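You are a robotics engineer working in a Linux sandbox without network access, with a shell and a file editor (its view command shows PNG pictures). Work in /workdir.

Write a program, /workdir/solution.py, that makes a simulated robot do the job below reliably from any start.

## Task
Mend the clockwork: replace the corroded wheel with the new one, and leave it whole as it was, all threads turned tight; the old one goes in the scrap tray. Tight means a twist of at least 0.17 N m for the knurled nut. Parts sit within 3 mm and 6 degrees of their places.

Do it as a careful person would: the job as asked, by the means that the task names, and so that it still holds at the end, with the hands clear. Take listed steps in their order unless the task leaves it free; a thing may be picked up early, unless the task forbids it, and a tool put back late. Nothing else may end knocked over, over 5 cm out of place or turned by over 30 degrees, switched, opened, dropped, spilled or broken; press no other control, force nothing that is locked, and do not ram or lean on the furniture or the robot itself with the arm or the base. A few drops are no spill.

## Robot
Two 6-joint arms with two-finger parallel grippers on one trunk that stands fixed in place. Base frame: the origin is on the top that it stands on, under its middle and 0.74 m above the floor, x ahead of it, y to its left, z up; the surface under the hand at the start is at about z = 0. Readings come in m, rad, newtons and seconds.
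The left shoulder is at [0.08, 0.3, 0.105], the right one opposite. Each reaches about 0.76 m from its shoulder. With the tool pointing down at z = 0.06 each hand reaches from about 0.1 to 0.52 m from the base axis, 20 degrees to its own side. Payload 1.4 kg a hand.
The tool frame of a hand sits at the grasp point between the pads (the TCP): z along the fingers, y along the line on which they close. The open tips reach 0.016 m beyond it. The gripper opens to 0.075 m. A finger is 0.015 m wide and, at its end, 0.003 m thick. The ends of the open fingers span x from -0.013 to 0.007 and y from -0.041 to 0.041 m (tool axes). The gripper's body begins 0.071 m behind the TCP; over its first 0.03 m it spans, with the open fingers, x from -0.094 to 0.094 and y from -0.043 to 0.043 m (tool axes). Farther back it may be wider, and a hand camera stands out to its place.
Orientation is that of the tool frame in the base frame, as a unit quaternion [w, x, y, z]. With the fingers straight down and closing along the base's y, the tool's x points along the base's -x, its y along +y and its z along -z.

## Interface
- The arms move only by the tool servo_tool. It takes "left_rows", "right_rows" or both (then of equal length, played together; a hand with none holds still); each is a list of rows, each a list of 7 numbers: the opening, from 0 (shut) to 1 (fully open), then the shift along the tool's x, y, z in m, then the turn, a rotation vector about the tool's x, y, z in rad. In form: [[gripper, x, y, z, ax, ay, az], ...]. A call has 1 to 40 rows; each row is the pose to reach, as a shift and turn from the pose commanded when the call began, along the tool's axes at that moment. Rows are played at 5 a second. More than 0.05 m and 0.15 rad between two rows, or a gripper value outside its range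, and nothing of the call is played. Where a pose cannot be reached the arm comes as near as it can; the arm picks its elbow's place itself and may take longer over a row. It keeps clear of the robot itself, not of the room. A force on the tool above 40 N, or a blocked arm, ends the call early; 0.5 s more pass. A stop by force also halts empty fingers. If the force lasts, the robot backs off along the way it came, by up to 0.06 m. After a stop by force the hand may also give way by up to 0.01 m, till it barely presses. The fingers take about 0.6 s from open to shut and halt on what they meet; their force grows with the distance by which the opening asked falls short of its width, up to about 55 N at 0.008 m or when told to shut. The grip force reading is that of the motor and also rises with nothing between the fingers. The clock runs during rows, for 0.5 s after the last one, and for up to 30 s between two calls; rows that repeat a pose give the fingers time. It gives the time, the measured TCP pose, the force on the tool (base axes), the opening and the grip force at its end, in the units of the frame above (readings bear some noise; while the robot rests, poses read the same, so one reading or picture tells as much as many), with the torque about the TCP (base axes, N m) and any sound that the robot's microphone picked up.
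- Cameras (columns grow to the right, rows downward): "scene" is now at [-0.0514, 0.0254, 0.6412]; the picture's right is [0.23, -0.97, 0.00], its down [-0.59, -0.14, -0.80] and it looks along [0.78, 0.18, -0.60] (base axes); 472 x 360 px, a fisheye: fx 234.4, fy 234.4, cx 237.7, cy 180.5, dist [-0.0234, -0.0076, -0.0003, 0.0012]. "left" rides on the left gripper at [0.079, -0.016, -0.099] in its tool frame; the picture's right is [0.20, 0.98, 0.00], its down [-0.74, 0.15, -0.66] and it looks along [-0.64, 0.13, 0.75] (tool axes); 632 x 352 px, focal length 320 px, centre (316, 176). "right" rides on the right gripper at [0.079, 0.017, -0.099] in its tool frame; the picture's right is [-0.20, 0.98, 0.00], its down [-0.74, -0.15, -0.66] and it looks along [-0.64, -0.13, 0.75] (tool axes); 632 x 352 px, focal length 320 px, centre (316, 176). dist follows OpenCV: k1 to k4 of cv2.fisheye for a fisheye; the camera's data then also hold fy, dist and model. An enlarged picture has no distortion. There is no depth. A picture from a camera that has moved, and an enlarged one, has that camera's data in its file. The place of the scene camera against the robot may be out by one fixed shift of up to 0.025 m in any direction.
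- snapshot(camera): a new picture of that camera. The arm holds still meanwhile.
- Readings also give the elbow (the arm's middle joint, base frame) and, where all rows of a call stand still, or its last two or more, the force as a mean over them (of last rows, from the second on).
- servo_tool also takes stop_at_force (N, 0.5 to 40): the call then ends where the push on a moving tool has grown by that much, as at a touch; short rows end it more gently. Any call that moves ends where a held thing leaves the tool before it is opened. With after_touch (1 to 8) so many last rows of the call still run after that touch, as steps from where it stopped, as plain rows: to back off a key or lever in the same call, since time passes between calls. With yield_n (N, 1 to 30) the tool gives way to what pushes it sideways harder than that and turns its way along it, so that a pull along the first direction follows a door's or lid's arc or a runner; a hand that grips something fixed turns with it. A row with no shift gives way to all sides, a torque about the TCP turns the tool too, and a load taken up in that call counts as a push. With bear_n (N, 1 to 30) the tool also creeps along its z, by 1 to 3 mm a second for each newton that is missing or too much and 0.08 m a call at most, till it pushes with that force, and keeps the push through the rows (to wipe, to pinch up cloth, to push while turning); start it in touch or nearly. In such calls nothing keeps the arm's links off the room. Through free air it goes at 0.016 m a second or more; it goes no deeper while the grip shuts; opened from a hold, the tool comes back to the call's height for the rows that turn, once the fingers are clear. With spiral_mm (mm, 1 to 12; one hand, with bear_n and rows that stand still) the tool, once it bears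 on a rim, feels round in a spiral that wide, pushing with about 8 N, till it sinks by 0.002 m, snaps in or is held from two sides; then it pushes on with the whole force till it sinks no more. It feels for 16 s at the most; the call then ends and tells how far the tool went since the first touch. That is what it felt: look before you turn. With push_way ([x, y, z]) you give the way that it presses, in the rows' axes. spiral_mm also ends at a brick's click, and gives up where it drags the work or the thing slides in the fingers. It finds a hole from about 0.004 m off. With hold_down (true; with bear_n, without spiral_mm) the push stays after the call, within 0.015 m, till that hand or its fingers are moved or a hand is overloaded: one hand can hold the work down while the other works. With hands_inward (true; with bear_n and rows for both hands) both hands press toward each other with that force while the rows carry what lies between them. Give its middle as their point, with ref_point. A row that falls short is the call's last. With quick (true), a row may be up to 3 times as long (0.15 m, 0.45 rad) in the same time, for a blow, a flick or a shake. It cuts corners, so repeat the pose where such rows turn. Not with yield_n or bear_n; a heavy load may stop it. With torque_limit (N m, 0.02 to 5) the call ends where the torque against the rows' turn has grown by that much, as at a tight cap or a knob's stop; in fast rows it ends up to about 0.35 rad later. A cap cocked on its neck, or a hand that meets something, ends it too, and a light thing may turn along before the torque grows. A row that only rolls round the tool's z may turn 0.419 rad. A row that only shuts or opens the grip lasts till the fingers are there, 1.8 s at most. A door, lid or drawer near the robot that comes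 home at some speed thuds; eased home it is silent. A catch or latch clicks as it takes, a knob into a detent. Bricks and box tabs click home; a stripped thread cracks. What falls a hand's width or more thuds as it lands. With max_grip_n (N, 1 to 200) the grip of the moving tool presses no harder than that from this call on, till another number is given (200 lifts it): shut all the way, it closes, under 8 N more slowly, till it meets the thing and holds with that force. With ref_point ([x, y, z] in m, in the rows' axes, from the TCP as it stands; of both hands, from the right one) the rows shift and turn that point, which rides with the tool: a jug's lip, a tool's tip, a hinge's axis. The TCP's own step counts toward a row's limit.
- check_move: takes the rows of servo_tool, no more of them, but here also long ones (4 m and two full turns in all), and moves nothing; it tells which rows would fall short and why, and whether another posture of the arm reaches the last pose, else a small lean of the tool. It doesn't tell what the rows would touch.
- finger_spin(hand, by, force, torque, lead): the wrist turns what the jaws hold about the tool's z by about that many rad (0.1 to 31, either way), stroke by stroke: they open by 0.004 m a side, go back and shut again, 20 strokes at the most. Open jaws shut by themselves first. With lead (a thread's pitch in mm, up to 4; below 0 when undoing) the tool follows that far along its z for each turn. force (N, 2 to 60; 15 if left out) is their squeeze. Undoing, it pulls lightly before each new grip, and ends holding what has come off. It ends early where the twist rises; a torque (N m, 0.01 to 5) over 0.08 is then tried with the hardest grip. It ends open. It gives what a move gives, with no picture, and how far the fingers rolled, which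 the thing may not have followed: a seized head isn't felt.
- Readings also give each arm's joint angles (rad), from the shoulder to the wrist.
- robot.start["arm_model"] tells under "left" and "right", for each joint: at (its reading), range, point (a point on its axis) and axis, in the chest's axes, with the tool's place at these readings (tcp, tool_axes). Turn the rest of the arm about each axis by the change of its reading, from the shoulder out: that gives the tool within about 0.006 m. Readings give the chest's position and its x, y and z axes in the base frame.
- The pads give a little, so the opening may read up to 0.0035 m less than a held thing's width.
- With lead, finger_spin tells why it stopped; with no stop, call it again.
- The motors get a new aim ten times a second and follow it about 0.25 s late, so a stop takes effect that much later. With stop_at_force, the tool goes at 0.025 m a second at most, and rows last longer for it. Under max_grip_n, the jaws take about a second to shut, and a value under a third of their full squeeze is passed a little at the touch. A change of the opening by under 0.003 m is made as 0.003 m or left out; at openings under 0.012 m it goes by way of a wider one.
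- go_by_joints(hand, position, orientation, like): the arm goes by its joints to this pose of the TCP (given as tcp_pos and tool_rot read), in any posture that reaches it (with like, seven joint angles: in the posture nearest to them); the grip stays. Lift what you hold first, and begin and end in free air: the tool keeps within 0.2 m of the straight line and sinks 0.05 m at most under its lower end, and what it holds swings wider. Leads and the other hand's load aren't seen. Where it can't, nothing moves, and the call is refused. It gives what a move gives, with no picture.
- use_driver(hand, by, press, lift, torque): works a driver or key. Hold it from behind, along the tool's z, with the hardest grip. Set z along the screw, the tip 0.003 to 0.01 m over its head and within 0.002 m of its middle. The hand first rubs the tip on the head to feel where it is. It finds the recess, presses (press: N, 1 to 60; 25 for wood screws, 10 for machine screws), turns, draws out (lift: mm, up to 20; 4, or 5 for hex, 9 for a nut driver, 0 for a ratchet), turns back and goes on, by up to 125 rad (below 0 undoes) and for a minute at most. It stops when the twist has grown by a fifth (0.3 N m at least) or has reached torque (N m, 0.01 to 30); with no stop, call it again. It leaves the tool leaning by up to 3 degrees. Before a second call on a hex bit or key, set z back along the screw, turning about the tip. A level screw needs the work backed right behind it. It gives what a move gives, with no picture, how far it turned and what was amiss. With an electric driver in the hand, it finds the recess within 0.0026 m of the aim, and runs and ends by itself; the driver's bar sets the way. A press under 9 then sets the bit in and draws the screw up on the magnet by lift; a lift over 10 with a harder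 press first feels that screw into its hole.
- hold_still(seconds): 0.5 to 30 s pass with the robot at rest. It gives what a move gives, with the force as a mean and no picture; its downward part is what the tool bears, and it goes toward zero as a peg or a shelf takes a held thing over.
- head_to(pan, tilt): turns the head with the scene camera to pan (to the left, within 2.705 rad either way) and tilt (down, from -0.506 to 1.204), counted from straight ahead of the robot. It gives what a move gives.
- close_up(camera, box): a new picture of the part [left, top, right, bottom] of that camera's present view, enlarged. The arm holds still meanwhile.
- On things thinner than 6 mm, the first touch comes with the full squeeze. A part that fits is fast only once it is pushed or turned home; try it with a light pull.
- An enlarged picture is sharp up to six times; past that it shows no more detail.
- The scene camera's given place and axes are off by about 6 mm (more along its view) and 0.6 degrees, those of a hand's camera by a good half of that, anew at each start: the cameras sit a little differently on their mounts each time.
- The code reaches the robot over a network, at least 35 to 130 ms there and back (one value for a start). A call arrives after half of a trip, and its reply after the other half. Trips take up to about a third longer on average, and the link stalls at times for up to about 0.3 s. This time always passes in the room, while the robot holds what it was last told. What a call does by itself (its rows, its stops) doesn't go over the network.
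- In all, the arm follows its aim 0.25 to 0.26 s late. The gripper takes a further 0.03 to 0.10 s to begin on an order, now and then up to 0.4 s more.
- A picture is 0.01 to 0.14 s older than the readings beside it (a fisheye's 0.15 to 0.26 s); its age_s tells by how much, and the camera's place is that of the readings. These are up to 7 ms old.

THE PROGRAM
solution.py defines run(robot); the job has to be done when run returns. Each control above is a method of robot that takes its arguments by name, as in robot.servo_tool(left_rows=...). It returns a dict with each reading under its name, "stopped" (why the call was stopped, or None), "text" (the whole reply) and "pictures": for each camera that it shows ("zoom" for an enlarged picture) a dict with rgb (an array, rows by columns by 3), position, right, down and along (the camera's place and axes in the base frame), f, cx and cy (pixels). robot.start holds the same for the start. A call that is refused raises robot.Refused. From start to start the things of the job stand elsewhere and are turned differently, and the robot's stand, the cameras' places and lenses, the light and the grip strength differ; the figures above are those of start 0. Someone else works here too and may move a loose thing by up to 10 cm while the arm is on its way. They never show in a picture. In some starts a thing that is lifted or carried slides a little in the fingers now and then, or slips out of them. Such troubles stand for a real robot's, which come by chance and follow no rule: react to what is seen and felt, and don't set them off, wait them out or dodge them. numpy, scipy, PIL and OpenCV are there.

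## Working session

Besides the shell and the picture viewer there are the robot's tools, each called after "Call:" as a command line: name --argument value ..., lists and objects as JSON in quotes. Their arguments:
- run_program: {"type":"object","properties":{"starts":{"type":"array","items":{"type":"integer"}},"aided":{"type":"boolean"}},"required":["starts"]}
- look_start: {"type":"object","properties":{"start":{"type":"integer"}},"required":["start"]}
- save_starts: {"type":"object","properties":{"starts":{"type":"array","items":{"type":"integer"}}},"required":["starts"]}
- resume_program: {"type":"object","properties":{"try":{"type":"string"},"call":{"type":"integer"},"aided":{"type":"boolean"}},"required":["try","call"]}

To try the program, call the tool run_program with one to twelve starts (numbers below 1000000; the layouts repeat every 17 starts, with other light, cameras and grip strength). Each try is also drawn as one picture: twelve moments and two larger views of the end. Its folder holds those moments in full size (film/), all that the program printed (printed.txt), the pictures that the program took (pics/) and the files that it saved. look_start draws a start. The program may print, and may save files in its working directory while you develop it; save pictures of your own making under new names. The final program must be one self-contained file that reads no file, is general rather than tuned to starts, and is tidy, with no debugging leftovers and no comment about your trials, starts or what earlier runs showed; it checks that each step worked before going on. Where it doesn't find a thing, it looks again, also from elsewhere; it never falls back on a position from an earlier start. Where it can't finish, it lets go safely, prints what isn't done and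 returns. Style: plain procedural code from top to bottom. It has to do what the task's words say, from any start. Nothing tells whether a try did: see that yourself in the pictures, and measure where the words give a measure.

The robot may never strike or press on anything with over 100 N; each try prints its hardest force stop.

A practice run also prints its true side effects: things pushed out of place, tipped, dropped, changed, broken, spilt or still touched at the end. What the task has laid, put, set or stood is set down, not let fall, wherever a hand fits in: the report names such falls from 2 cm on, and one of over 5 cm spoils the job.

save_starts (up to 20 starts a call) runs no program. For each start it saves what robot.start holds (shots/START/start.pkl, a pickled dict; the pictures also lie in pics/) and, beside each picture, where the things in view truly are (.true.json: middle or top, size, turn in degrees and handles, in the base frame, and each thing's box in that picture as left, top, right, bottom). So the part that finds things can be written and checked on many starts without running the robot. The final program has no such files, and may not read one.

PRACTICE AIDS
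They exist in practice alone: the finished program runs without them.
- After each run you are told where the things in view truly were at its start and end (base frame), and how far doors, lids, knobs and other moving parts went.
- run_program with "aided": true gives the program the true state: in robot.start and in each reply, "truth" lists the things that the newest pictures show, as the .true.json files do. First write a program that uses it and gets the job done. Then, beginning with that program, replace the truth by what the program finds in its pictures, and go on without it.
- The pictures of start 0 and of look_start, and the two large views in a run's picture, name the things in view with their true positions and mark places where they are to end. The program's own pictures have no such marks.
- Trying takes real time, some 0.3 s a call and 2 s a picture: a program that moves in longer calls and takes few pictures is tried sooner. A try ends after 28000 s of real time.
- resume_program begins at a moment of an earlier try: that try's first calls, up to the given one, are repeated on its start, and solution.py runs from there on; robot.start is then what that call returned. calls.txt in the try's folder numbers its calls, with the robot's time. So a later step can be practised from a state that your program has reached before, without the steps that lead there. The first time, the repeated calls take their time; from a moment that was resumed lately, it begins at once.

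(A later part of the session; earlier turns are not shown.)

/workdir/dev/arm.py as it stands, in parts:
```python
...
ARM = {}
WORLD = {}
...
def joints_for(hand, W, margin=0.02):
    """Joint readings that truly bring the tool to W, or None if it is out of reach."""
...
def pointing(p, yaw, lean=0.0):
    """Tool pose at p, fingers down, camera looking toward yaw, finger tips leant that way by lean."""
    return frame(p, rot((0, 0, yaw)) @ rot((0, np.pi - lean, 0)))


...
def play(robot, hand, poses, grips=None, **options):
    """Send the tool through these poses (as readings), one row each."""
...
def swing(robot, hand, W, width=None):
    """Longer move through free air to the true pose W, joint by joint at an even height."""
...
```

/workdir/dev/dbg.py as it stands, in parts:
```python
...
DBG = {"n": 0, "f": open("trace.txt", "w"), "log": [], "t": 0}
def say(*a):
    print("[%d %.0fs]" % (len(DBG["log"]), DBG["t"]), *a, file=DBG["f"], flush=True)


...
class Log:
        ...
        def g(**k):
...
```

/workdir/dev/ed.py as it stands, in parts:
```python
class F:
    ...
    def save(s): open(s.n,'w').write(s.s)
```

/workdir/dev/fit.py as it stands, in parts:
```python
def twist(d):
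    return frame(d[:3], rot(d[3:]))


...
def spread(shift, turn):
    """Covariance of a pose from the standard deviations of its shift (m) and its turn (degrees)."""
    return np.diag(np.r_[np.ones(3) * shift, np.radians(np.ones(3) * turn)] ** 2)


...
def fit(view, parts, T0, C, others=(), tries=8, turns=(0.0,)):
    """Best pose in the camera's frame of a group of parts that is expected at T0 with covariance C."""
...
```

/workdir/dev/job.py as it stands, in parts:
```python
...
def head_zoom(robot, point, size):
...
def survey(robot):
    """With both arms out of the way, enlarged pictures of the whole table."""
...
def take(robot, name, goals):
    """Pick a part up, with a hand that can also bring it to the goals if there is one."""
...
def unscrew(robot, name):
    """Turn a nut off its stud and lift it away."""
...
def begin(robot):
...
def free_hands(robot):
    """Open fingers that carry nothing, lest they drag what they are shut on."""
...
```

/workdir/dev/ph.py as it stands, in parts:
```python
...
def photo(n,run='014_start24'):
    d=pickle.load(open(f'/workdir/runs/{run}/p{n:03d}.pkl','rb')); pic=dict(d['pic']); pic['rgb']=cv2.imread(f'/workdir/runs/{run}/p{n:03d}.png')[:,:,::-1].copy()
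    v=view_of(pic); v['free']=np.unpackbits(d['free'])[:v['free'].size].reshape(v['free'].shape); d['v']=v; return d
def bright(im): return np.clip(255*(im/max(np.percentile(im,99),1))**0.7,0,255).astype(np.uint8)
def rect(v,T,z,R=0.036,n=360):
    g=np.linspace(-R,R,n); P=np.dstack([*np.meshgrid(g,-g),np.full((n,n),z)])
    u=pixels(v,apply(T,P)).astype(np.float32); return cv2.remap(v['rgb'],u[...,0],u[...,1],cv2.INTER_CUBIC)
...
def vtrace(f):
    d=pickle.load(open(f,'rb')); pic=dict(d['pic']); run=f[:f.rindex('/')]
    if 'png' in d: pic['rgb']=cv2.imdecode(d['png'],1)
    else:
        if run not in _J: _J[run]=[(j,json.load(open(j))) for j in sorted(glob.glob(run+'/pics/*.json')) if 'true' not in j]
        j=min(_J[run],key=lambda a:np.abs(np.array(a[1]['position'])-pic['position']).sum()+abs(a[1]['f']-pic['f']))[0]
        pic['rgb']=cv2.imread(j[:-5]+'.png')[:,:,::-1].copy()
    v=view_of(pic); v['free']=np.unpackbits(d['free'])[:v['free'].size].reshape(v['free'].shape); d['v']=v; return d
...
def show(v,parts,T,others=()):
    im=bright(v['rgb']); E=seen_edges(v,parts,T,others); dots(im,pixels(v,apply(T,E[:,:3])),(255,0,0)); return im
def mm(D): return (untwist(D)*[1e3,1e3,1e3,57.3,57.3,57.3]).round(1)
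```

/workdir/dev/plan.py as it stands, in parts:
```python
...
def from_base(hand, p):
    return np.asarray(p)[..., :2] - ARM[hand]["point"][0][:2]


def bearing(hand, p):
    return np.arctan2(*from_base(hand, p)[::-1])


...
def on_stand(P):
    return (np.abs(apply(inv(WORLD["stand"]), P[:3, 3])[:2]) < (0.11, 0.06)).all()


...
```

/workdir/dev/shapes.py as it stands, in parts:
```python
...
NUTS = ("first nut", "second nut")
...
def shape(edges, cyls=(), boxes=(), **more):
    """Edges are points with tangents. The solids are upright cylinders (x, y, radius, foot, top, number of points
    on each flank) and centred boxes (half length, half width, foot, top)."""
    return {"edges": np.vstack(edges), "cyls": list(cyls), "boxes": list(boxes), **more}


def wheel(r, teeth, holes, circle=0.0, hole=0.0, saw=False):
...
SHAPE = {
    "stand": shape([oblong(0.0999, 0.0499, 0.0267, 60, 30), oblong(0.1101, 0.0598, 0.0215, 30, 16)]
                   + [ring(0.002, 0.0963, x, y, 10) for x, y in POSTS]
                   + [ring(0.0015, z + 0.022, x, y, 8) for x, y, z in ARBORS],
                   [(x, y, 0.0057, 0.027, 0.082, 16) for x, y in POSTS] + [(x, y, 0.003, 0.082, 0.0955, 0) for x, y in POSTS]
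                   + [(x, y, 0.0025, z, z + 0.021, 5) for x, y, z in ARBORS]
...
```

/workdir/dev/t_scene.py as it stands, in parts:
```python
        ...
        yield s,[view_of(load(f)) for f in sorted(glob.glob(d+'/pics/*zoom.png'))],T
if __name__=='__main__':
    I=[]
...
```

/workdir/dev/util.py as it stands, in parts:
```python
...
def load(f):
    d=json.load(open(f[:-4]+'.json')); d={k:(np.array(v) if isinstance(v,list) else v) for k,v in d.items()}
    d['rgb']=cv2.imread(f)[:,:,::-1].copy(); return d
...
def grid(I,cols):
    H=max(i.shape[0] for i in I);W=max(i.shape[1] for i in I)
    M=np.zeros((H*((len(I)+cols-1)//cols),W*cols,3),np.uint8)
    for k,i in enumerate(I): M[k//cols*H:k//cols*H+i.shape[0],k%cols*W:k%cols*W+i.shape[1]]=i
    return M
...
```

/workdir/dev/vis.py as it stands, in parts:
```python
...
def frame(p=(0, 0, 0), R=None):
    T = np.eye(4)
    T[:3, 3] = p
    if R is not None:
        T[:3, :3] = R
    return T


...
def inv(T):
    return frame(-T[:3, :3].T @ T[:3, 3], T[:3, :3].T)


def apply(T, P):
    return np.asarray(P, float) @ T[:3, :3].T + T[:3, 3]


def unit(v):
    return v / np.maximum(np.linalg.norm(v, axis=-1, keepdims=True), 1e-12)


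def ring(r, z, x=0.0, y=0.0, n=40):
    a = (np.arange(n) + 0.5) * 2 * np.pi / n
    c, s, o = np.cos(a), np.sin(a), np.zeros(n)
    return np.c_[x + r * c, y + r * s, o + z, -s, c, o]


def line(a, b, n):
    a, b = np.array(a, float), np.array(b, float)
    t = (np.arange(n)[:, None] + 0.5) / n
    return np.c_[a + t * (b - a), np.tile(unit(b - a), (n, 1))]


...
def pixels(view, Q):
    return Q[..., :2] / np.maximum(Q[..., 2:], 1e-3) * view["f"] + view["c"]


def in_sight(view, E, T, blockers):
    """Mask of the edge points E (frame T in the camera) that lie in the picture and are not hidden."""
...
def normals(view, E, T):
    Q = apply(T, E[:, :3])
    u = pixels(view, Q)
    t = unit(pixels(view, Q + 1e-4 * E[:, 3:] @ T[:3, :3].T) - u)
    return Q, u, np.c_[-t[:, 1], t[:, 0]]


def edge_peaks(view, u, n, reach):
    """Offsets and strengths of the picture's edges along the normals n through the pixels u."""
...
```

View /workdir/pics/m.png

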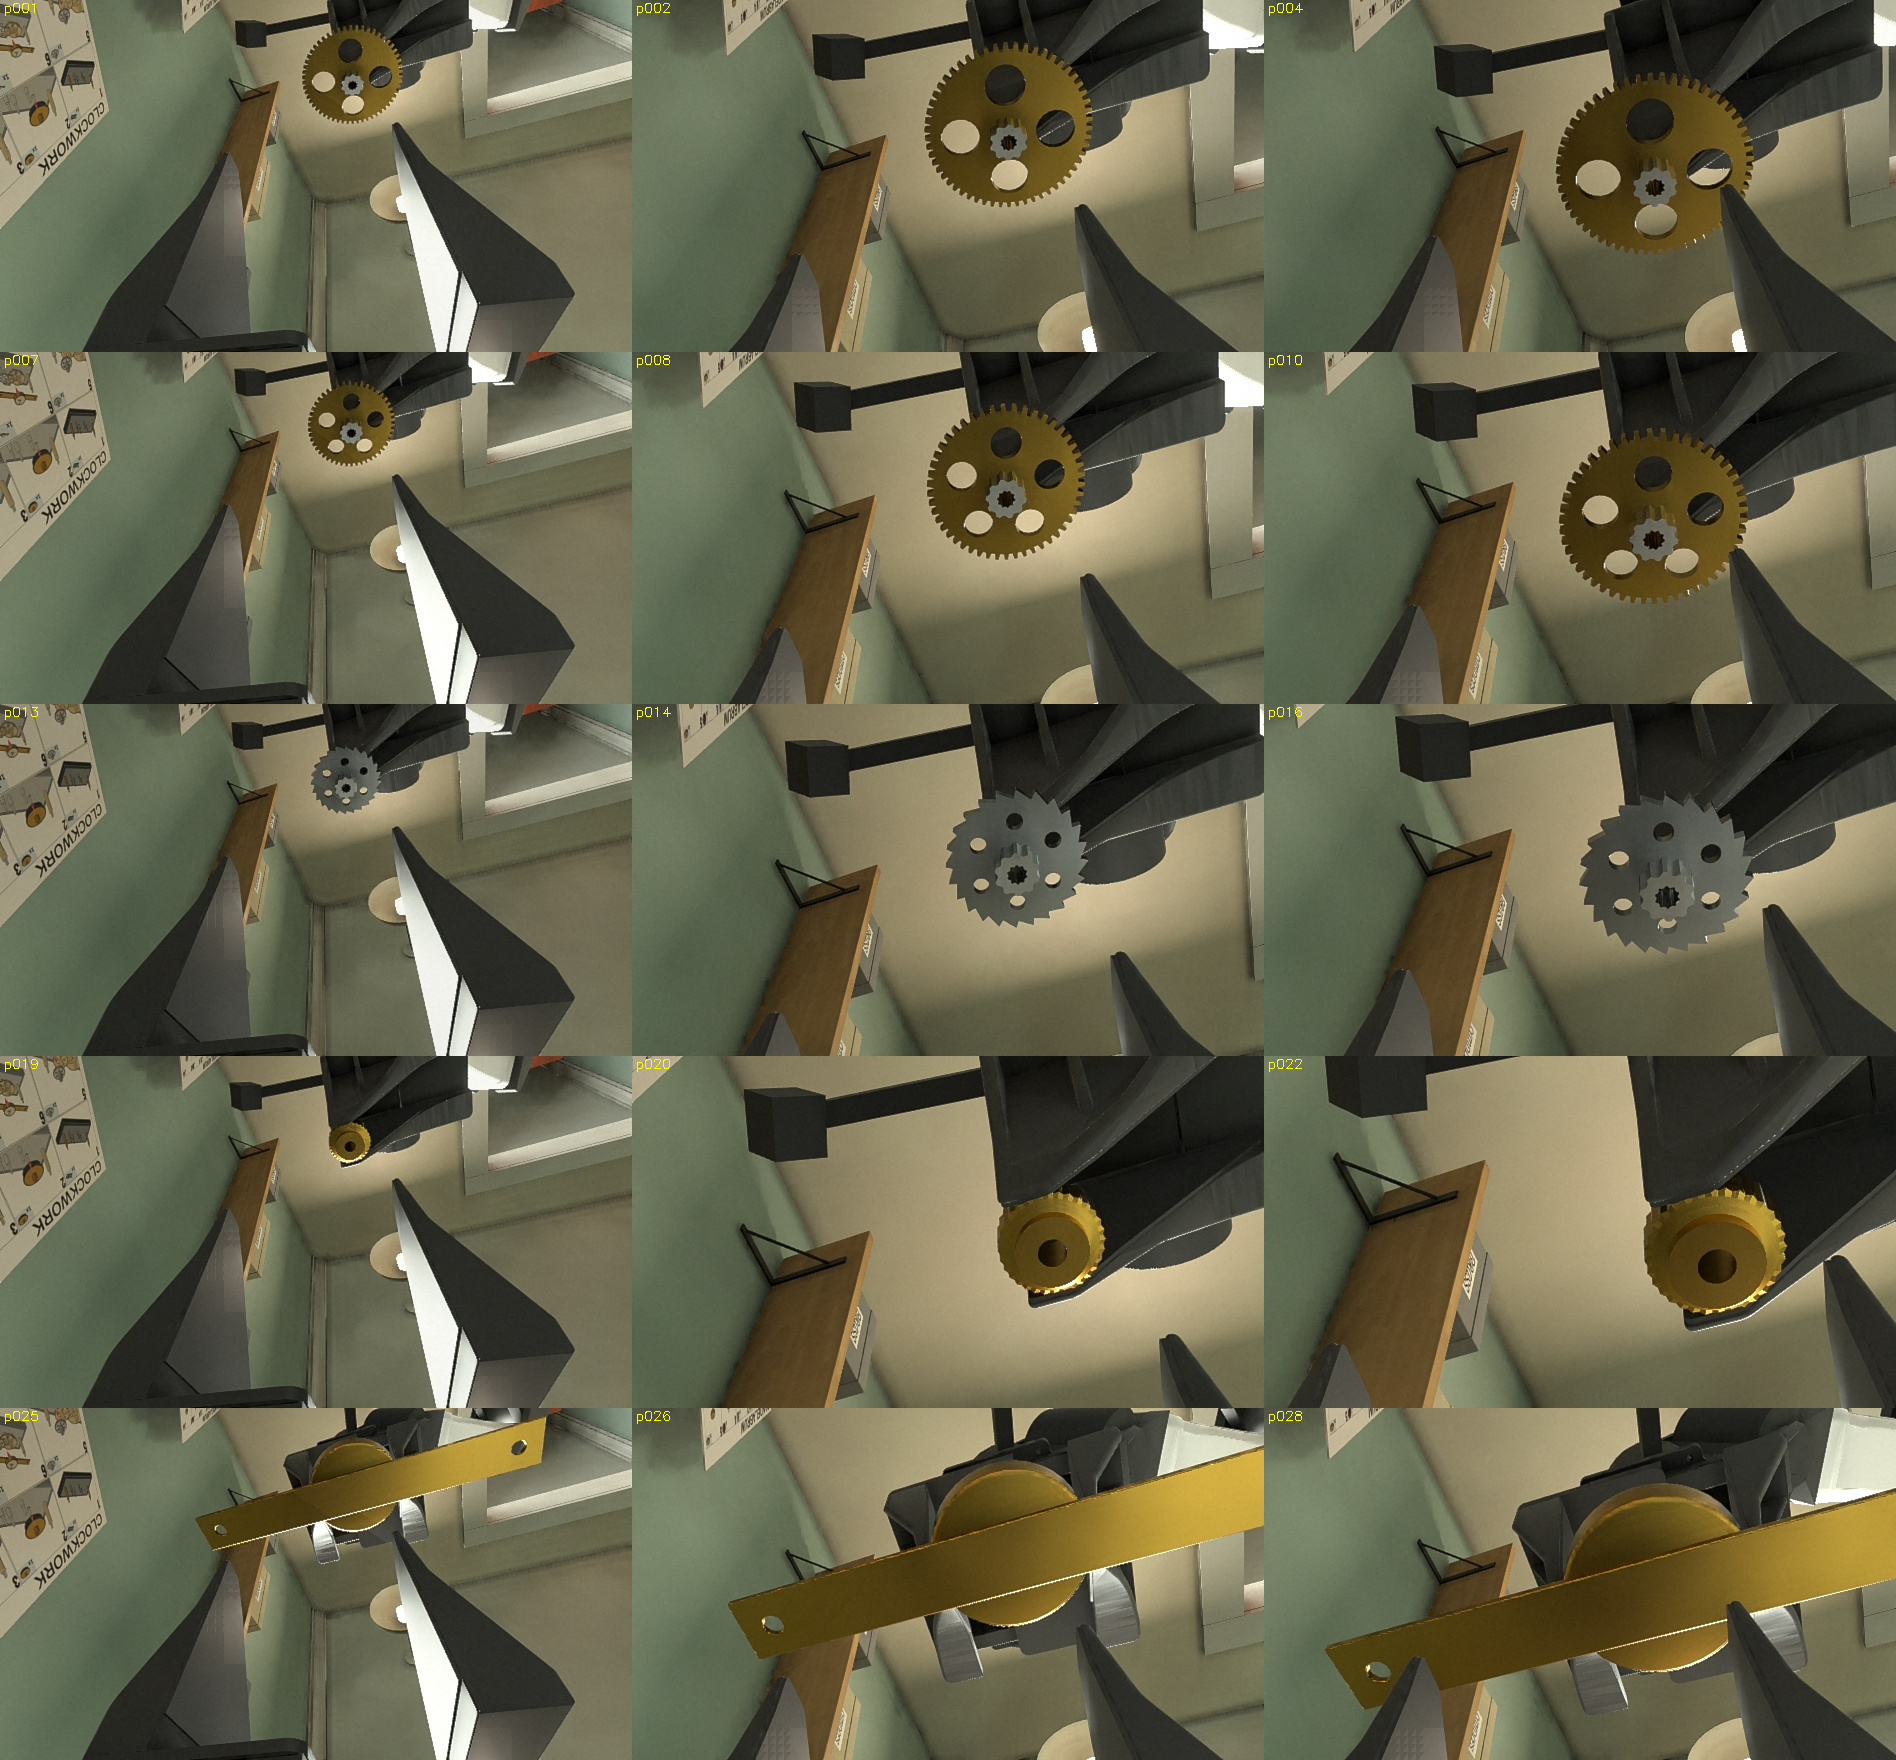

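```bash
cd /workdir/dev; cat > t_under.py <<'E'
from ph import *
def under(r,teeth,holes,circle,hole,saw=False):
    w=wheel(r,teeth,holes,circle,hole,saw); E=w['edges'][36:].copy(); E[:,2]=0.008
    return shape([E],[(0,0,0.006,0,0.008,0)])
I=[]
for n,name,args in ((4,'new wheel',(0.03, 56, 4, 0.017, 0.0068)),(10,'third wheel',(0.026, 48, 5, 0.015, 0.0049)),(16,'escape wheel',(0.021, 24, 6, 0.0125, 0.0022,True))):
    d=photo(n,'020_start34'); v=d['v']; T0=inv(d['camera'])@d['part'][0]
    S=under(*args); f=fit(v,[(S,np.eye(4))],T0,spread(0.008,4),tries=150)
    print(name,f['score'],mm(inv(T0)@f['pose']))
    for z in (0.008,0.0):
        im=bright(rect(v,f['pose'],z,0.032 if z else 0.01,400))
        if not z:
            for r in (0.0028,0.005,0.006,0.007): cv2.circle(im,(200,200),int(r/0.01*200),(255,0,0),1)
        I.append(im)
save('m',grid(I,6))
E
python3 t_under.py
cat > t_nut.py <<'E'
from ph import *
I=[]
for f in ('019_start47/v157','019_start47/v153','019_start47/v152'):
    d=vtrace('/workdir/runs/'+f+'.pkl'); v=d['v']; T=d['found']['pose']; print(v['f'],T[:3,3])
    im=bright(rect(v,T,0.013,0.015,600))
    for r in (0.0033,0.011,0.0125): cv2.circle(im,(300,300),int(r/0.015*300),(255,0,0),1)
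    I.append(im)
for f in ('019_start47/v157','019_start47/v153'):
    d=vtrace('/workdir/runs/'+f+'.pkl'); v=d['v']; T=d['found']['pose']
    eye=inv(T)[:3,3]; a0=np.arctan2(eye[1],eye[0]); a,z=np.meshgrid(a0+np.linspace(-1.2,1.2,600),np.linspace(0.016,-0.004,400))
    u=pixels(v,apply(T,np.dstack([0.0123*np.cos(a),0.0123*np.sin(a),z]))).astype(np.float32); im=bright(cv2.remap(v['rgb'],u[...,0],u[...,1],cv2.INTER_CUBIC))
    for zz in (0,4,8,12): cv2.line(im,(0,(16-zz)*20),(30,(16-zz)*20),(255,0,0),1)
    I.append(im)
d=photo(22,'020_start34'); I.append(cv2.resize(bright(d['v']['rgb'])[110:290,360:540],(600,600),interpolation=cv2.INTER_CUBIC))
save('m2',grid(I,3))
E
python3 t_nut.py
```

```text
new wheel 0.21446786868931378 [ -4.6 -17.3  -2.4  -2.3  -1.6  -1.2]
third wheel 0.7387718555008193 [-20.    2.8   6.4   1.4  -1.5  -6.5]
escape wheel 0.6817695975491443 [-20.2   5.    5.9   1.   -2.   -5.4]
1444.6 [ 0.0006 -0.0168  0.1459]
1153.3 [ 0.0009 -0.0212  0.1444]
1266.1 [ 0.0004 -0.0388  0.1576]
```

View /workdir/pics/m.png

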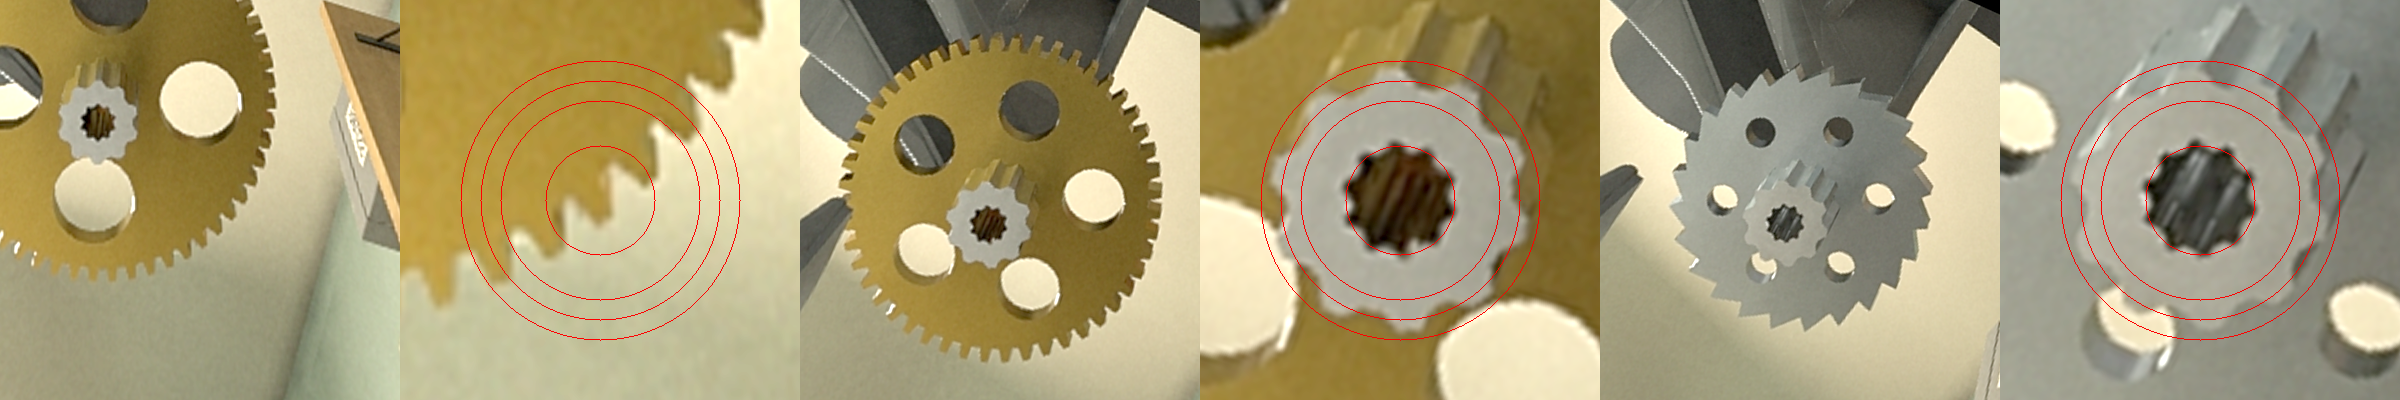

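View /workdir/pics/m2.png

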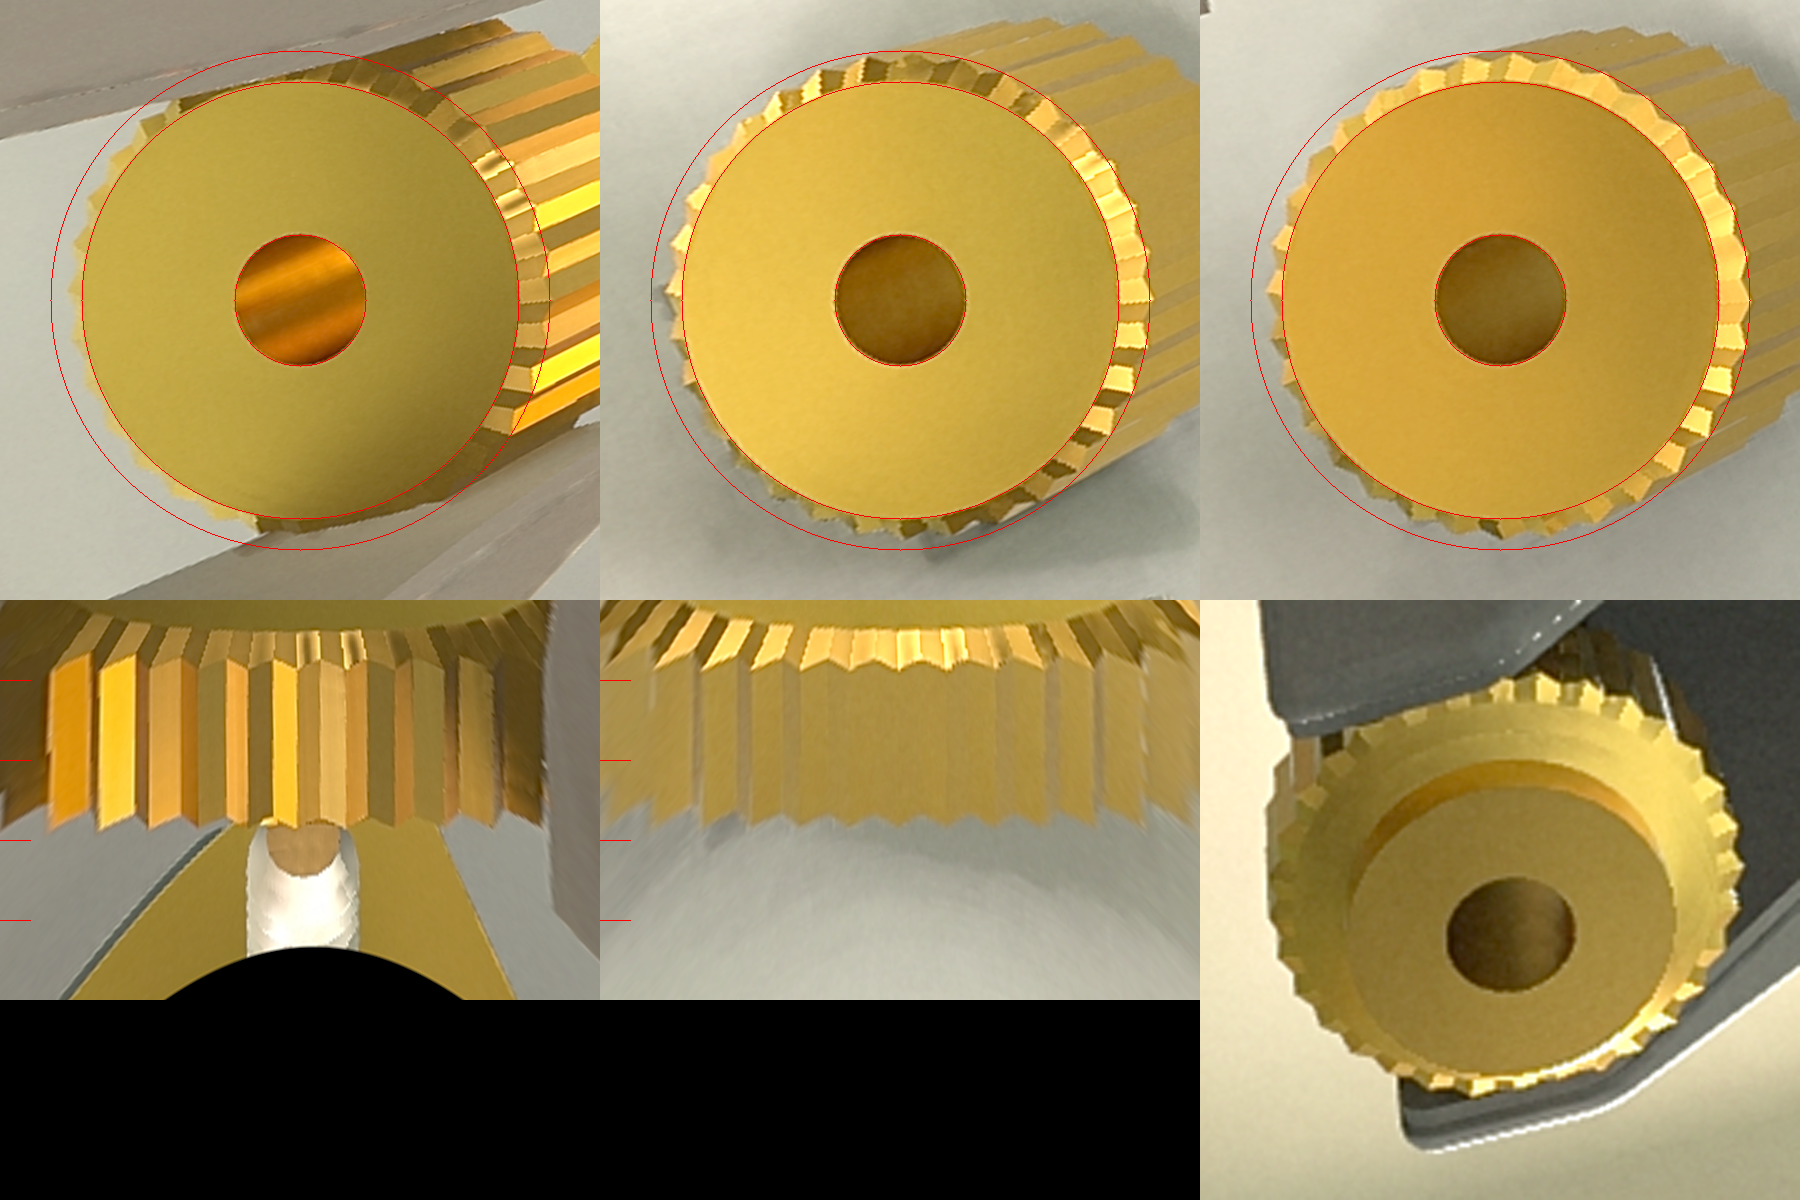

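```bash
cd /workdir/dev; nproc; cat > t_nut2.py <<'E'
from ph import *
from multiprocessing import Pool
def zig(n,ra,rb,z,k=2):
    a=np.arange(2*n+1)*np.pi/n; r=np.where(np.arange(2*n+1)%2,rb,ra); P=np.c_[r*np.cos(a),r*np.sin(a),np.full(2*n+1,z)]
    return np.vstack([line(p,q,k) for p,q in zip(P,P[1:])])
def nut(rt,rr,z0,z1,r1,rh):
    return shape([ring(rh,.013,n=20),ring(r1,.013,n=44),zig(30,rt,rr,z0,1),zig(30,rt,rr,z1,1)],[(0,0,rr,z0,z1,0),(0,0,r1,z1,.013,0)])
def collect(f):
    d=pickle.load(open(f,'rb'))
    if 'nut' not in d['tag'] or d['pic']['f']<900: return None
    return f
files=[f for s in (34,35,36,37,38,39,40,47) for f in sorted(glob.glob(f'/workdir/runs/019_start{s}/v*.pkl'))]
p0=np.array([.0122,.0114,.0045,.0122,.011,.0033])
def solve(f):
    d=vtrace(f); v=d['v']
    r=fit(v,[(nut(*p0),np.eye(4))],d['found']['pose'],spread(0.0006,(1.5,1.5,2)),tries=4,turns=(0,.07,.14))
    # linearised residuals of every parameter
    T=r['pose']; full=nut(*p0)['edges']; ok=in_sight(v,full,T,[(nut(*p0),T,-0.0003)]); E=full[ok]
    Q,u,n=normals(v,E,T); off,st=edge_peaks(v,u,n,4); w=st*np.exp(-.5*(off/1.5)**2); y=(w*off).sum(1)/(w.sum(1)+1e-9); W=w.sum(1)/(w.sum(1)+.3)
    J=[]
    for k in range(6):
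        p=p0.copy(); p[k]+=1e-5; J.append(((pixels(v,apply(T,nut(*p)['edges'][ok][:,:3]))-u)*n).sum(1)/1e-5)
    for k in range(6):
        J.append(((pixels(v,apply(T@twist(np.eye(6)[k]*1e-5),E[:,:3]))-u)*n).sum(1)/1e-5)
    J=np.array(J).T; A,B=J[:,:6],J[:,6:]; Wm=np.diag(W); Pj=Wm-Wm@B@np.linalg.solve(B.T@Wm@B+1e-3*np.eye(6),B.T@Wm)
    return A.T@Pj@A,A.T@Pj@y,r['score']
if __name__=='__main__':
    F=[f for f in Pool().map(collect,files) if f][::2]; print(len(F))
    for it in range(4):
        R=Pool().map(solve,F); H=sum(r[0] for r in R); g=sum(r[1] for r in R); k=[0,1,2,3,5]
        p0[k]+=np.linalg.solve(H[np.ix_(k,k)],g[k]); print((p0*1e3).round(2),np.mean([r[2] for r in R]))
E
time python3 t_nut2.py
```

```text
2
135
[-85325.98  79753.73      4.19     12.12     11.        3.28] 0.49825005020258806Traceback (most recent call last):
  File "/workdir/dev/t_nut2.py", line 31, in <module>
    p0[k]+=np.linalg.solve(H[np.ix_(k,k)],g[k]); print((p0*1e3).round(2),np.mean([r[2] for r in R]))
           ~~~~~~~~~~~~~~~^^^^^^^^^^^^^^^^^^^^^
    r = gufunc(a, b, signature=signature)
    raise LinAlgError("Singular matrix")
numpy.linalg.LinAlgError: Singular matrix

real	0m14.876s
user	0m23.867s
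sys	0m2.560s
```

```bash
cd /workdir/dev; sed -i 's/zig(30,rt,rr,z0,1),zig(30,rt,rr,z1,1)/zig(30,rt,rr,z0,2),zig(30,rt,rr,z1,2)/' t_nut2.py; cat >> t_nut2.py <<'E'
    I=[]
    for f in F[3::16][:8]:
        d=vtrace(f); v=d['v']; r=fit(v,[(nut(*p0),np.eye(4))],d['found']['pose'],spread(0.0006,(1.5,1.5,2)),tries=4,turns=(0,.07,.14))
        print(f[-20:],round(r['score'],2),mm(inv(d['found']['pose'])@r['pose'])); I.append(show(v,[(nut(*p0),np.eye(4))],r['pose'])[:,120:510])
    save('m',grid(I,4))
E
time OMP_NUM_THREADS=1 python3 t_nut2.py
```

```text
135
[12.18 11.55  4.09 12.17 11.    3.29] 0.3952402970248057
[12.1  11.61  3.97 12.14 11.    3.28] 0.4798335507598119
[12.04 11.63  3.97 12.09 11.    3.28] 0.5118039558856864
[12.   11.64  3.99 12.06 11.    3.28] 0.5299874770877648
019_start34/v021.pkl 0.54 [ 0.3  0.1  0.9 -0.7  1.  -1.6]
019_start34/v182.pkl 0.53 [ 0.1 -0.  -0.  -0.1 -0.4  3.4]
019_start35/v012.pkl 0.64 [ 0.3  0.1  0.3 -0.1 -0.3  9.9]
019_start38/v020.pkl 0.48 [0.2 0.  0.4 0.1 0.2 5.5]
019_start39/v009.pkl 0.51 [ 0.3 -0.4  0.5 -0.3  0.1  3.7]
019_start40/v153.pkl 0.48 [-0.2  0.1 -0.3  0.4  0.1 -0.4]
019_start47/v022.pkl 0.48 [ 0.3 -0.1  0.6  0.5  0.5  0.9]
019_start47/v179.pkl 0.56 [-0.4 -0.1 -0.2  0.   0.4 -2.2]
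real	0m33.632s
user	1m0.281s
sys	0m3.704s
```

View /workdir/pics/m.png

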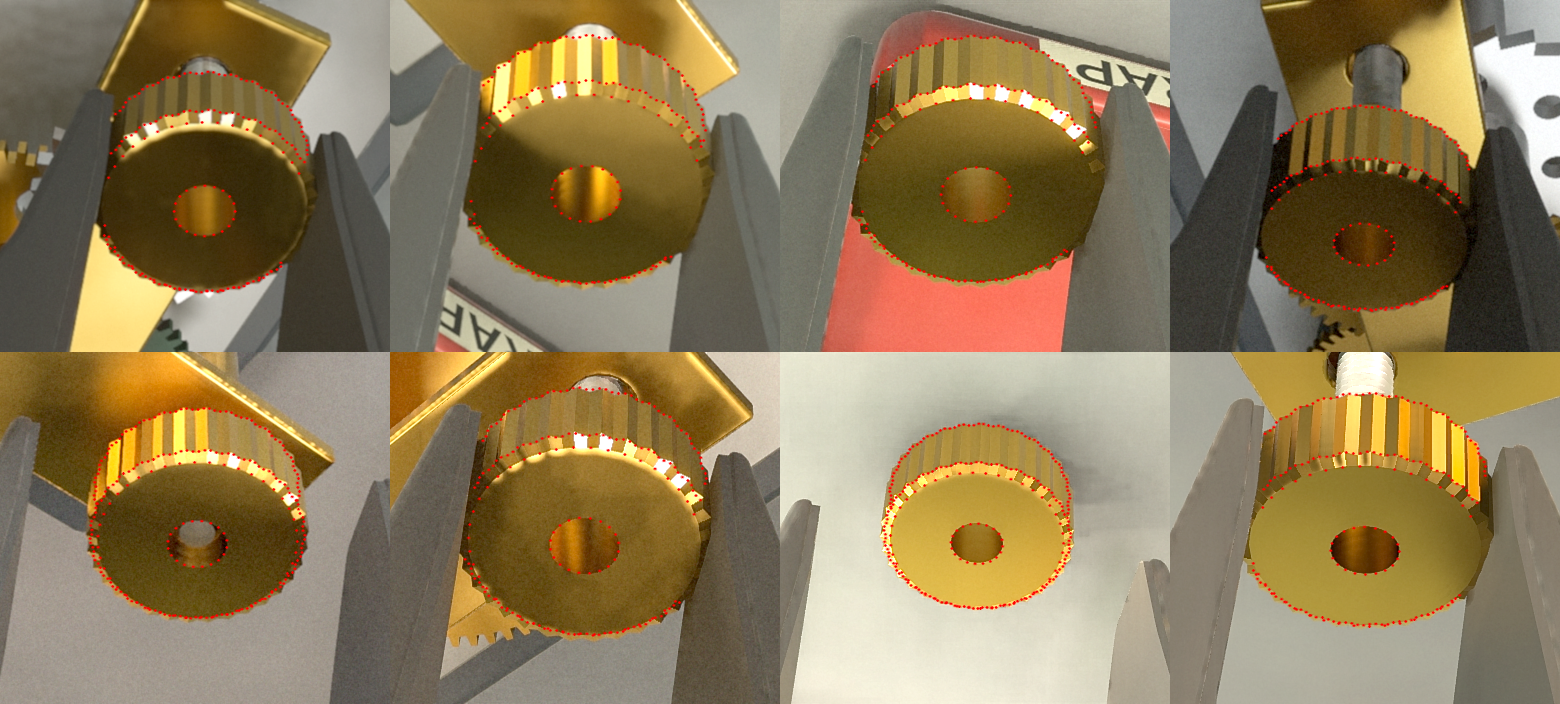

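```bash
cd /workdir/dev; cat > t_nut3.py <<'E'
from t_nut2 import *
F=['019_start47/v157','019_start47/v153','019_start47/v152','019_start35/v012','019_start39/v009']
D=[vtrace('/workdir/runs/'+f+'.pkl') for f in F]
for N in (24,26,28,30,32,36):
    S=shape([ring(.0033,.013,n=20),ring(.011,.013,n=44),zig(N,.0123,.0115,.004,2),zig(N,.0123,.0115,.012,2)],[(0,0,.0115,.004,.012,0),(0,0,.011,.012,.013,0)])
    print(N,[round(fit(d['v'],[(S,np.eye(4))],d['found']['pose'],spread(0.0006,(1.5,1.5,2)),tries=4,turns=np.arange(4)*np.pi/2/N)['score'],2) for d in D])
E
python3 t_nut3.py
```

```text
24 [np.float64(0.44), np.float64(0.39), np.float64(0.4), np.float64(0.44), np.float64(0.36)]
26 [np.float64(0.42), np.float64(0.38), np.float64(0.39), np.float64(0.43), np.float64(0.36)]
28 [np.float64(0.39), np.float64(0.37), np.float64(0.4), np.float64(0.41), np.float64(0.33)]
30 [np.float64(0.44), np.float64(0.37), np.float64(0.38), np.float64(0.46), np.float64(0.38)]
32 [np.float64(0.44), np.float64(0.48), np.float64(0.61), np.float64(0.55), np.float64(0.45)]
36 [np.float64(0.35), np.float64(0.31), np.float64(0.31), np.float64(0.36), np.float64(0.29)]
```

```bash
cd /workdir/dev; sed -i 's/zig(30,/zig(32,/g; s/turns=(0,.07,.14)/turns=(0,.05,.1,.15)/g; s/^p0=.*/p0=np.array([.0122,.0114,.004,.012,.011,.0033])/' t_nut2.py; time OMP_NUM_THREADS=1 python3 t_nut2.py
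```

```text
135
[12.18 11.56  4.26 12.16 11.    3.27] 0.45540403448992484
[12.2  11.66  4.44 12.25 11.    3.27] 0.5880779591846299
[12.26 11.75  4.52 12.35 11.    3.27] 0.660837378675017
[12.29 11.79  4.56 12.4  11.    3.28] 0.7325981912362468
019_start34/v021.pkl 0.76 [ 0.5  0.1  0.6 -0.3 -0.4 -0.1]
019_start34/v182.pkl 0.75 [ 0.1  0.2  0.3 -0.  -0.2  7.2]
019_start35/v012.pkl 0.83 [ 0.7  0.2  0.8  0.  -0.5 10.8]
019_start38/v020.pkl 0.59 [ 0.7 -0.1  0.6 -0.2 -0.7  4.7]
019_start39/v009.pkl 0.71 [ 0.6 -0.8  1.  -0.7 -0.3  0.1]
019_start40/v153.pkl 0.72 [ 0.2  0.1  0.3  0.8 -0.1  9. ]
019_start47/v022.pkl 0.77 [ 0.8 -0.3  0.8 -0.1 -0.8 -0.9]
019_start47/v179.pkl 0.76 [ 0.1  0.  -0.   0.2 -0.3 10. ]
real	0m46.273s
user	1m22.496s
sys	0m3.985s
```

```bash
cd /workdir/dev; sed -i 's/^p0=.*/p0=np.array([.0125,.0120,.0045,.0125,.0112,.0033])/; s/k=\[0,1,2,3,5\]/k=[1,2,3,4,5]/; s/range(4):$/range(5):/' t_nut2.py; time OMP_NUM_THREADS=1 python3 t_nut2.py
```

```text
135
[12.5  12.01  4.46 12.42 11.18  3.33] 0.7300922178976832
[12.5  12.    4.46 12.4  11.18  3.33] 0.7386241838351911
[12.5  12.    4.46 12.4  11.18  3.33] 0.7376530820014227
[12.5  12.    4.46 12.4  11.18  3.33] 0.7373056493909829
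[12.5  12.    4.46 12.4  11.18  3.33] 0.7371563721978162
019_start34/v021.pkl 0.75 [-0.3 -0.3 -0.6 -0.2 -0.8 -0.1]
019_start34/v182.pkl 0.73 [-0.1 -0.7 -1.   0.3 -0.4  7.2]
019_start35/v012.pkl 0.87 [-0.2 -0.1 -0.5  0.2 -0.8 10.9]
019_start38/v020.pkl 0.6 [-0.1  0.  -0.3 -0.4 -1.2  4.5]
019_start39/v009.pkl 0.72 [-0.  -0.  -0.3 -1.  -0.5 11.3]
019_start40/v153.pkl 0.69 [-0.7  0.5 -1.1  0.6 -0.4 -2.1]
019_start47/v022.pkl 0.79 [-0.1  0.1 -0.6 -0.3 -1.2 10.2]
019_start47/v179.pkl 0.7 [-0.8 -0.3 -1.   0.4 -0.8 -1. ]
real	0m52.713s
user	1m34.870s
sys	0m4.779s
```

```bash
cd /workdir/dev; cat > t_nut4.py <<'E'
from t_nut2 import *
def one(f):
    d=vtrace(f); v=d['v']; name=d['tag']; W=d['WORLD']
    if name not in W['fitted'] or abs(W['fitted'][name][2,3]-0.085)>1e-6: return None
    T0=d['T0']; out=[]
    for S,t in ((SHAPE[name],(0,)),(nut(*p0),(0,.05,.1,.15))):
        r=fit(v,[(S,np.eye(4))],T0,spread(0.002,(1.5,1.5,2)),tries=8,turns=t)
        c0,c1=apply(T0,(0,0,.013)),apply(r['pose'],(0,0,.013)); e=T0[:3,:3].T@(c1-c0)
        ray=unit(T0[:3,:3].T@c0); h=unit(ray*[1,1,0])
        out+=[e@ray*1e3, (e@h-e[2]/ray[2]*(ray@h))*1e3, e@np.cross(h,(0,0,1))*1e3]
    return f[-20:],np.round(out,1)
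F=[f for f in Pool().map(collect,files) if f]
R=[r for r in Pool().map(one,F) if r]
for r in R: print(*r)
A=np.array([r[1] for r in R]); print(A.mean(0),A.std(0))
E
OMP_NUM_THREADS=1 python3 t_nut4.py
```

```text
019_start34/v009.pkl [-1.6 -0.   0.2 -0.2 -0.1  0.2]
019_start34/v019.pkl [-0.9 -0.1  0.1 -0.2 -0.2  0. ]
019_start34/v195.pkl [-2.6 -0.1  0.6 -1.3 -0.2  0.6]
019_start34/v234.pkl [-1.3 -0.4 -0.  -0.2 -0.5 -0.1]
019_start35/v008.pkl [-1.9 -0.1 -0.1 -0.5 -0.2 -0.1]
019_start35/v018.pkl [-1.2  0.   0.  -0.3 -0.  -0. ]
019_start36/v009.pkl [-1.3  0.1 -0.  -0.2  0.1 -0.1]
019_start36/v019.pkl [-1.8  0.1 -0.1 -0.1 -0.  -0.1]
019_start37/v009.pkl [-1.8  0.2  0.  -0.6  0.1  0. ]
019_start37/v020.pkl [-2.3  0.   0.1 -0.7 -0.   0.1]
019_start38/v008.pkl [-1.5 -0.1 -0.1 -0.4 -0.2 -0.2]
019_start38/v018.pkl [-1.4  0.1  0.1 -0.5 -0.1  0. ]
019_start38/v153.pkl [-2.2 -0.1 -0.  -0.7 -0.2 -0.1]
019_start38/v176.pkl [-1.2 -0.  -0.  -0.1 -0.1 -0.1]
019_start39/v009.pkl [-1.6  0.1  0.  -0.5  0.   0. ]
019_start39/v019.pkl [ 0.3  0.2  0.1 -0.2 -0.1 -0. ]
019_start40/v010.pkl [-1.1 -0.1 -0.  -0.5 -0.  -0. ]
019_start40/v021.pkl [-1.9  0.1 -0.  -0.7  0.1 -0. ]
019_start40/v162.pkl [-2.  -0.1  0.2 -0.8  0.   0.2]
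019_start40/v198.pkl [ 0.6  0.   0.  -0.5 -0.4  0.1]
019_start47/v008.pkl [-2.2  0.1  0.1 -0.7  0.1  0.1]
019_start47/v018.pkl [-1.9 -0.1  0.2 -0.1 -0.2  0.1]
019_start47/v149.pkl [-1.4  0.1 -0.1 -0.1  0.  -0.1]
019_start47/v251.pkl [-2.2  0.1 -0.  -0.7  0.1 -0. ]
[-1.5167 -0.      0.0542 -0.45   -0.0833  0.0208] [0.7272 0.1291 0.1443 0.2901 0.1546 0.1554]
```

```bash
cd /workdir/dev
python3 - <<'E'
import json,glob
T={}
for s in range(17):
    seen={}
    for f in glob.glob(f'/workdir/shots/{s}/pics/*.true.json'):
        for t in json.load(open(f))['things']: seen[t['name']+str(t.get('centre'))]=t
    for t in seen.values():
        c=t.get('centre'); 
        if c is None: continue
        top=c[2]+t['size'][2]/2
        if top>0.075 and 'nut' not in t['name'] and 'stand' not in t['name'] and 'bridge' not in t['name'] and 'wheel' not in t['name']: print(s,t['name'],c[:2],t['size'],t.get('yaw'))
E
cat > e13.py <<'E'


def shot(view, tag, **more):
    DBG["p"] = DBG.get("p", 0) + 1
    cv2.imwrite("p%03d.png" % DBG["p"], view["rgb"][:, :, ::-1])
    pickle.dump({"tag": tag, "pic": DBG["pic"], "free": np.packbits(view["free"]), "ARM": ARM, "WORLD": WORLD, **more}, open("p%03d.pkl" % DBG["p"], "wb"))


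def main(robot):
    begin(robot)
    rng = np.random.default_rng(int(WORLD["stand"][0, 3] * 1e6))
    order = [*NUTS, "bridge", "escape wheel", "third wheel", "old wheel", "new wheel"]
    for name in order:
        try:
            free_hands(robot)
            hand = unscrew(robot, name) if name in NUTS else take(robot, name, [])
            for _ in range(200):
                p = WORLD["stand"][:3, 3] + rng.normal(size=3) * (0.1, 0.14, 0)
                near = on_stand(frame(p)) or np.linalg.norm((p - WORLD["stand"][:3, 3])) < 0.14
                if p[0] > 0.15 and p[0] < 0.42 and (not near or name in ("third wheel", "old wheel", "new wheel") or name == "second nut" and rng.random() < 0.3):
                    W = pointing((p[0], p[1], 0.15), bearing(hand, p) + rng.uniform(-1, 1), rng.uniform(0, 1.4))
                    if joints_for(hand, W, 0.1) is not None: break
            swing(robot, hand, W)
            play(robot, hand, [ARM[hand]["aim"] @ twist(np.r_[0, 0, -0.003 * k, 0, 0, 0]) for k in range(3)], [1.0] * 3)
            del WORLD["held"][hand]
            say("dropped", name, p)
            swing(robot, hand, pointing((*ARM[hand]["point"][0][:2] + 0.25 * unit(from_base(hand, p)), 0.15), bearing(hand, p)))
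        except (Mishap, robot.Refused) as m:
            print(name, m)
            WORLD["held"].clear()
    for view in survey(robot):
        pass
    for x in (0.13, 0.29, 0.45):
        for y in np.arange(-0.44, 0.55, 0.16):
            if abs(y - WORLD["stand"][1, 3]) < 0.4:
                view = head_zoom(robot, (x, y, 0.02), 0.236)
                shot(view, "head", camera=view["pose"], point=np.array([x, y, 0.02]))
    robot.head_to(pan=0.0, tilt=0.95)
E
./mk e13.py
```

```text
0 leaflet [0.553, 0.096] [0.42, 0.193, 0.265] -96.0
0 leaflet [0.604, -0.585] [0.42, 0.193, 0.265] -90.0
2 leaflet [0.658, 0.199] [0.42, 0.193, 0.265] -93.0
4 leaflet [0.591, 0.09] [0.42, 0.193, 0.265] -93.0
5 leaflet [0.643, 0.158] [0.42, 0.193, 0.265] -88.0
9 leaflet [0.61, 0.164] [0.42, 0.193, 0.265] -90.0
11 leaflet [0.556, 0.155] [0.42, 0.193, 0.265] -86.0
13 leaflet [0.639, 0.34] [0.42, 0.193, 0.265] -90.0
14 leaflet [0.596, 0.112] [0.42, 0.193, 0.265] -90.0
```

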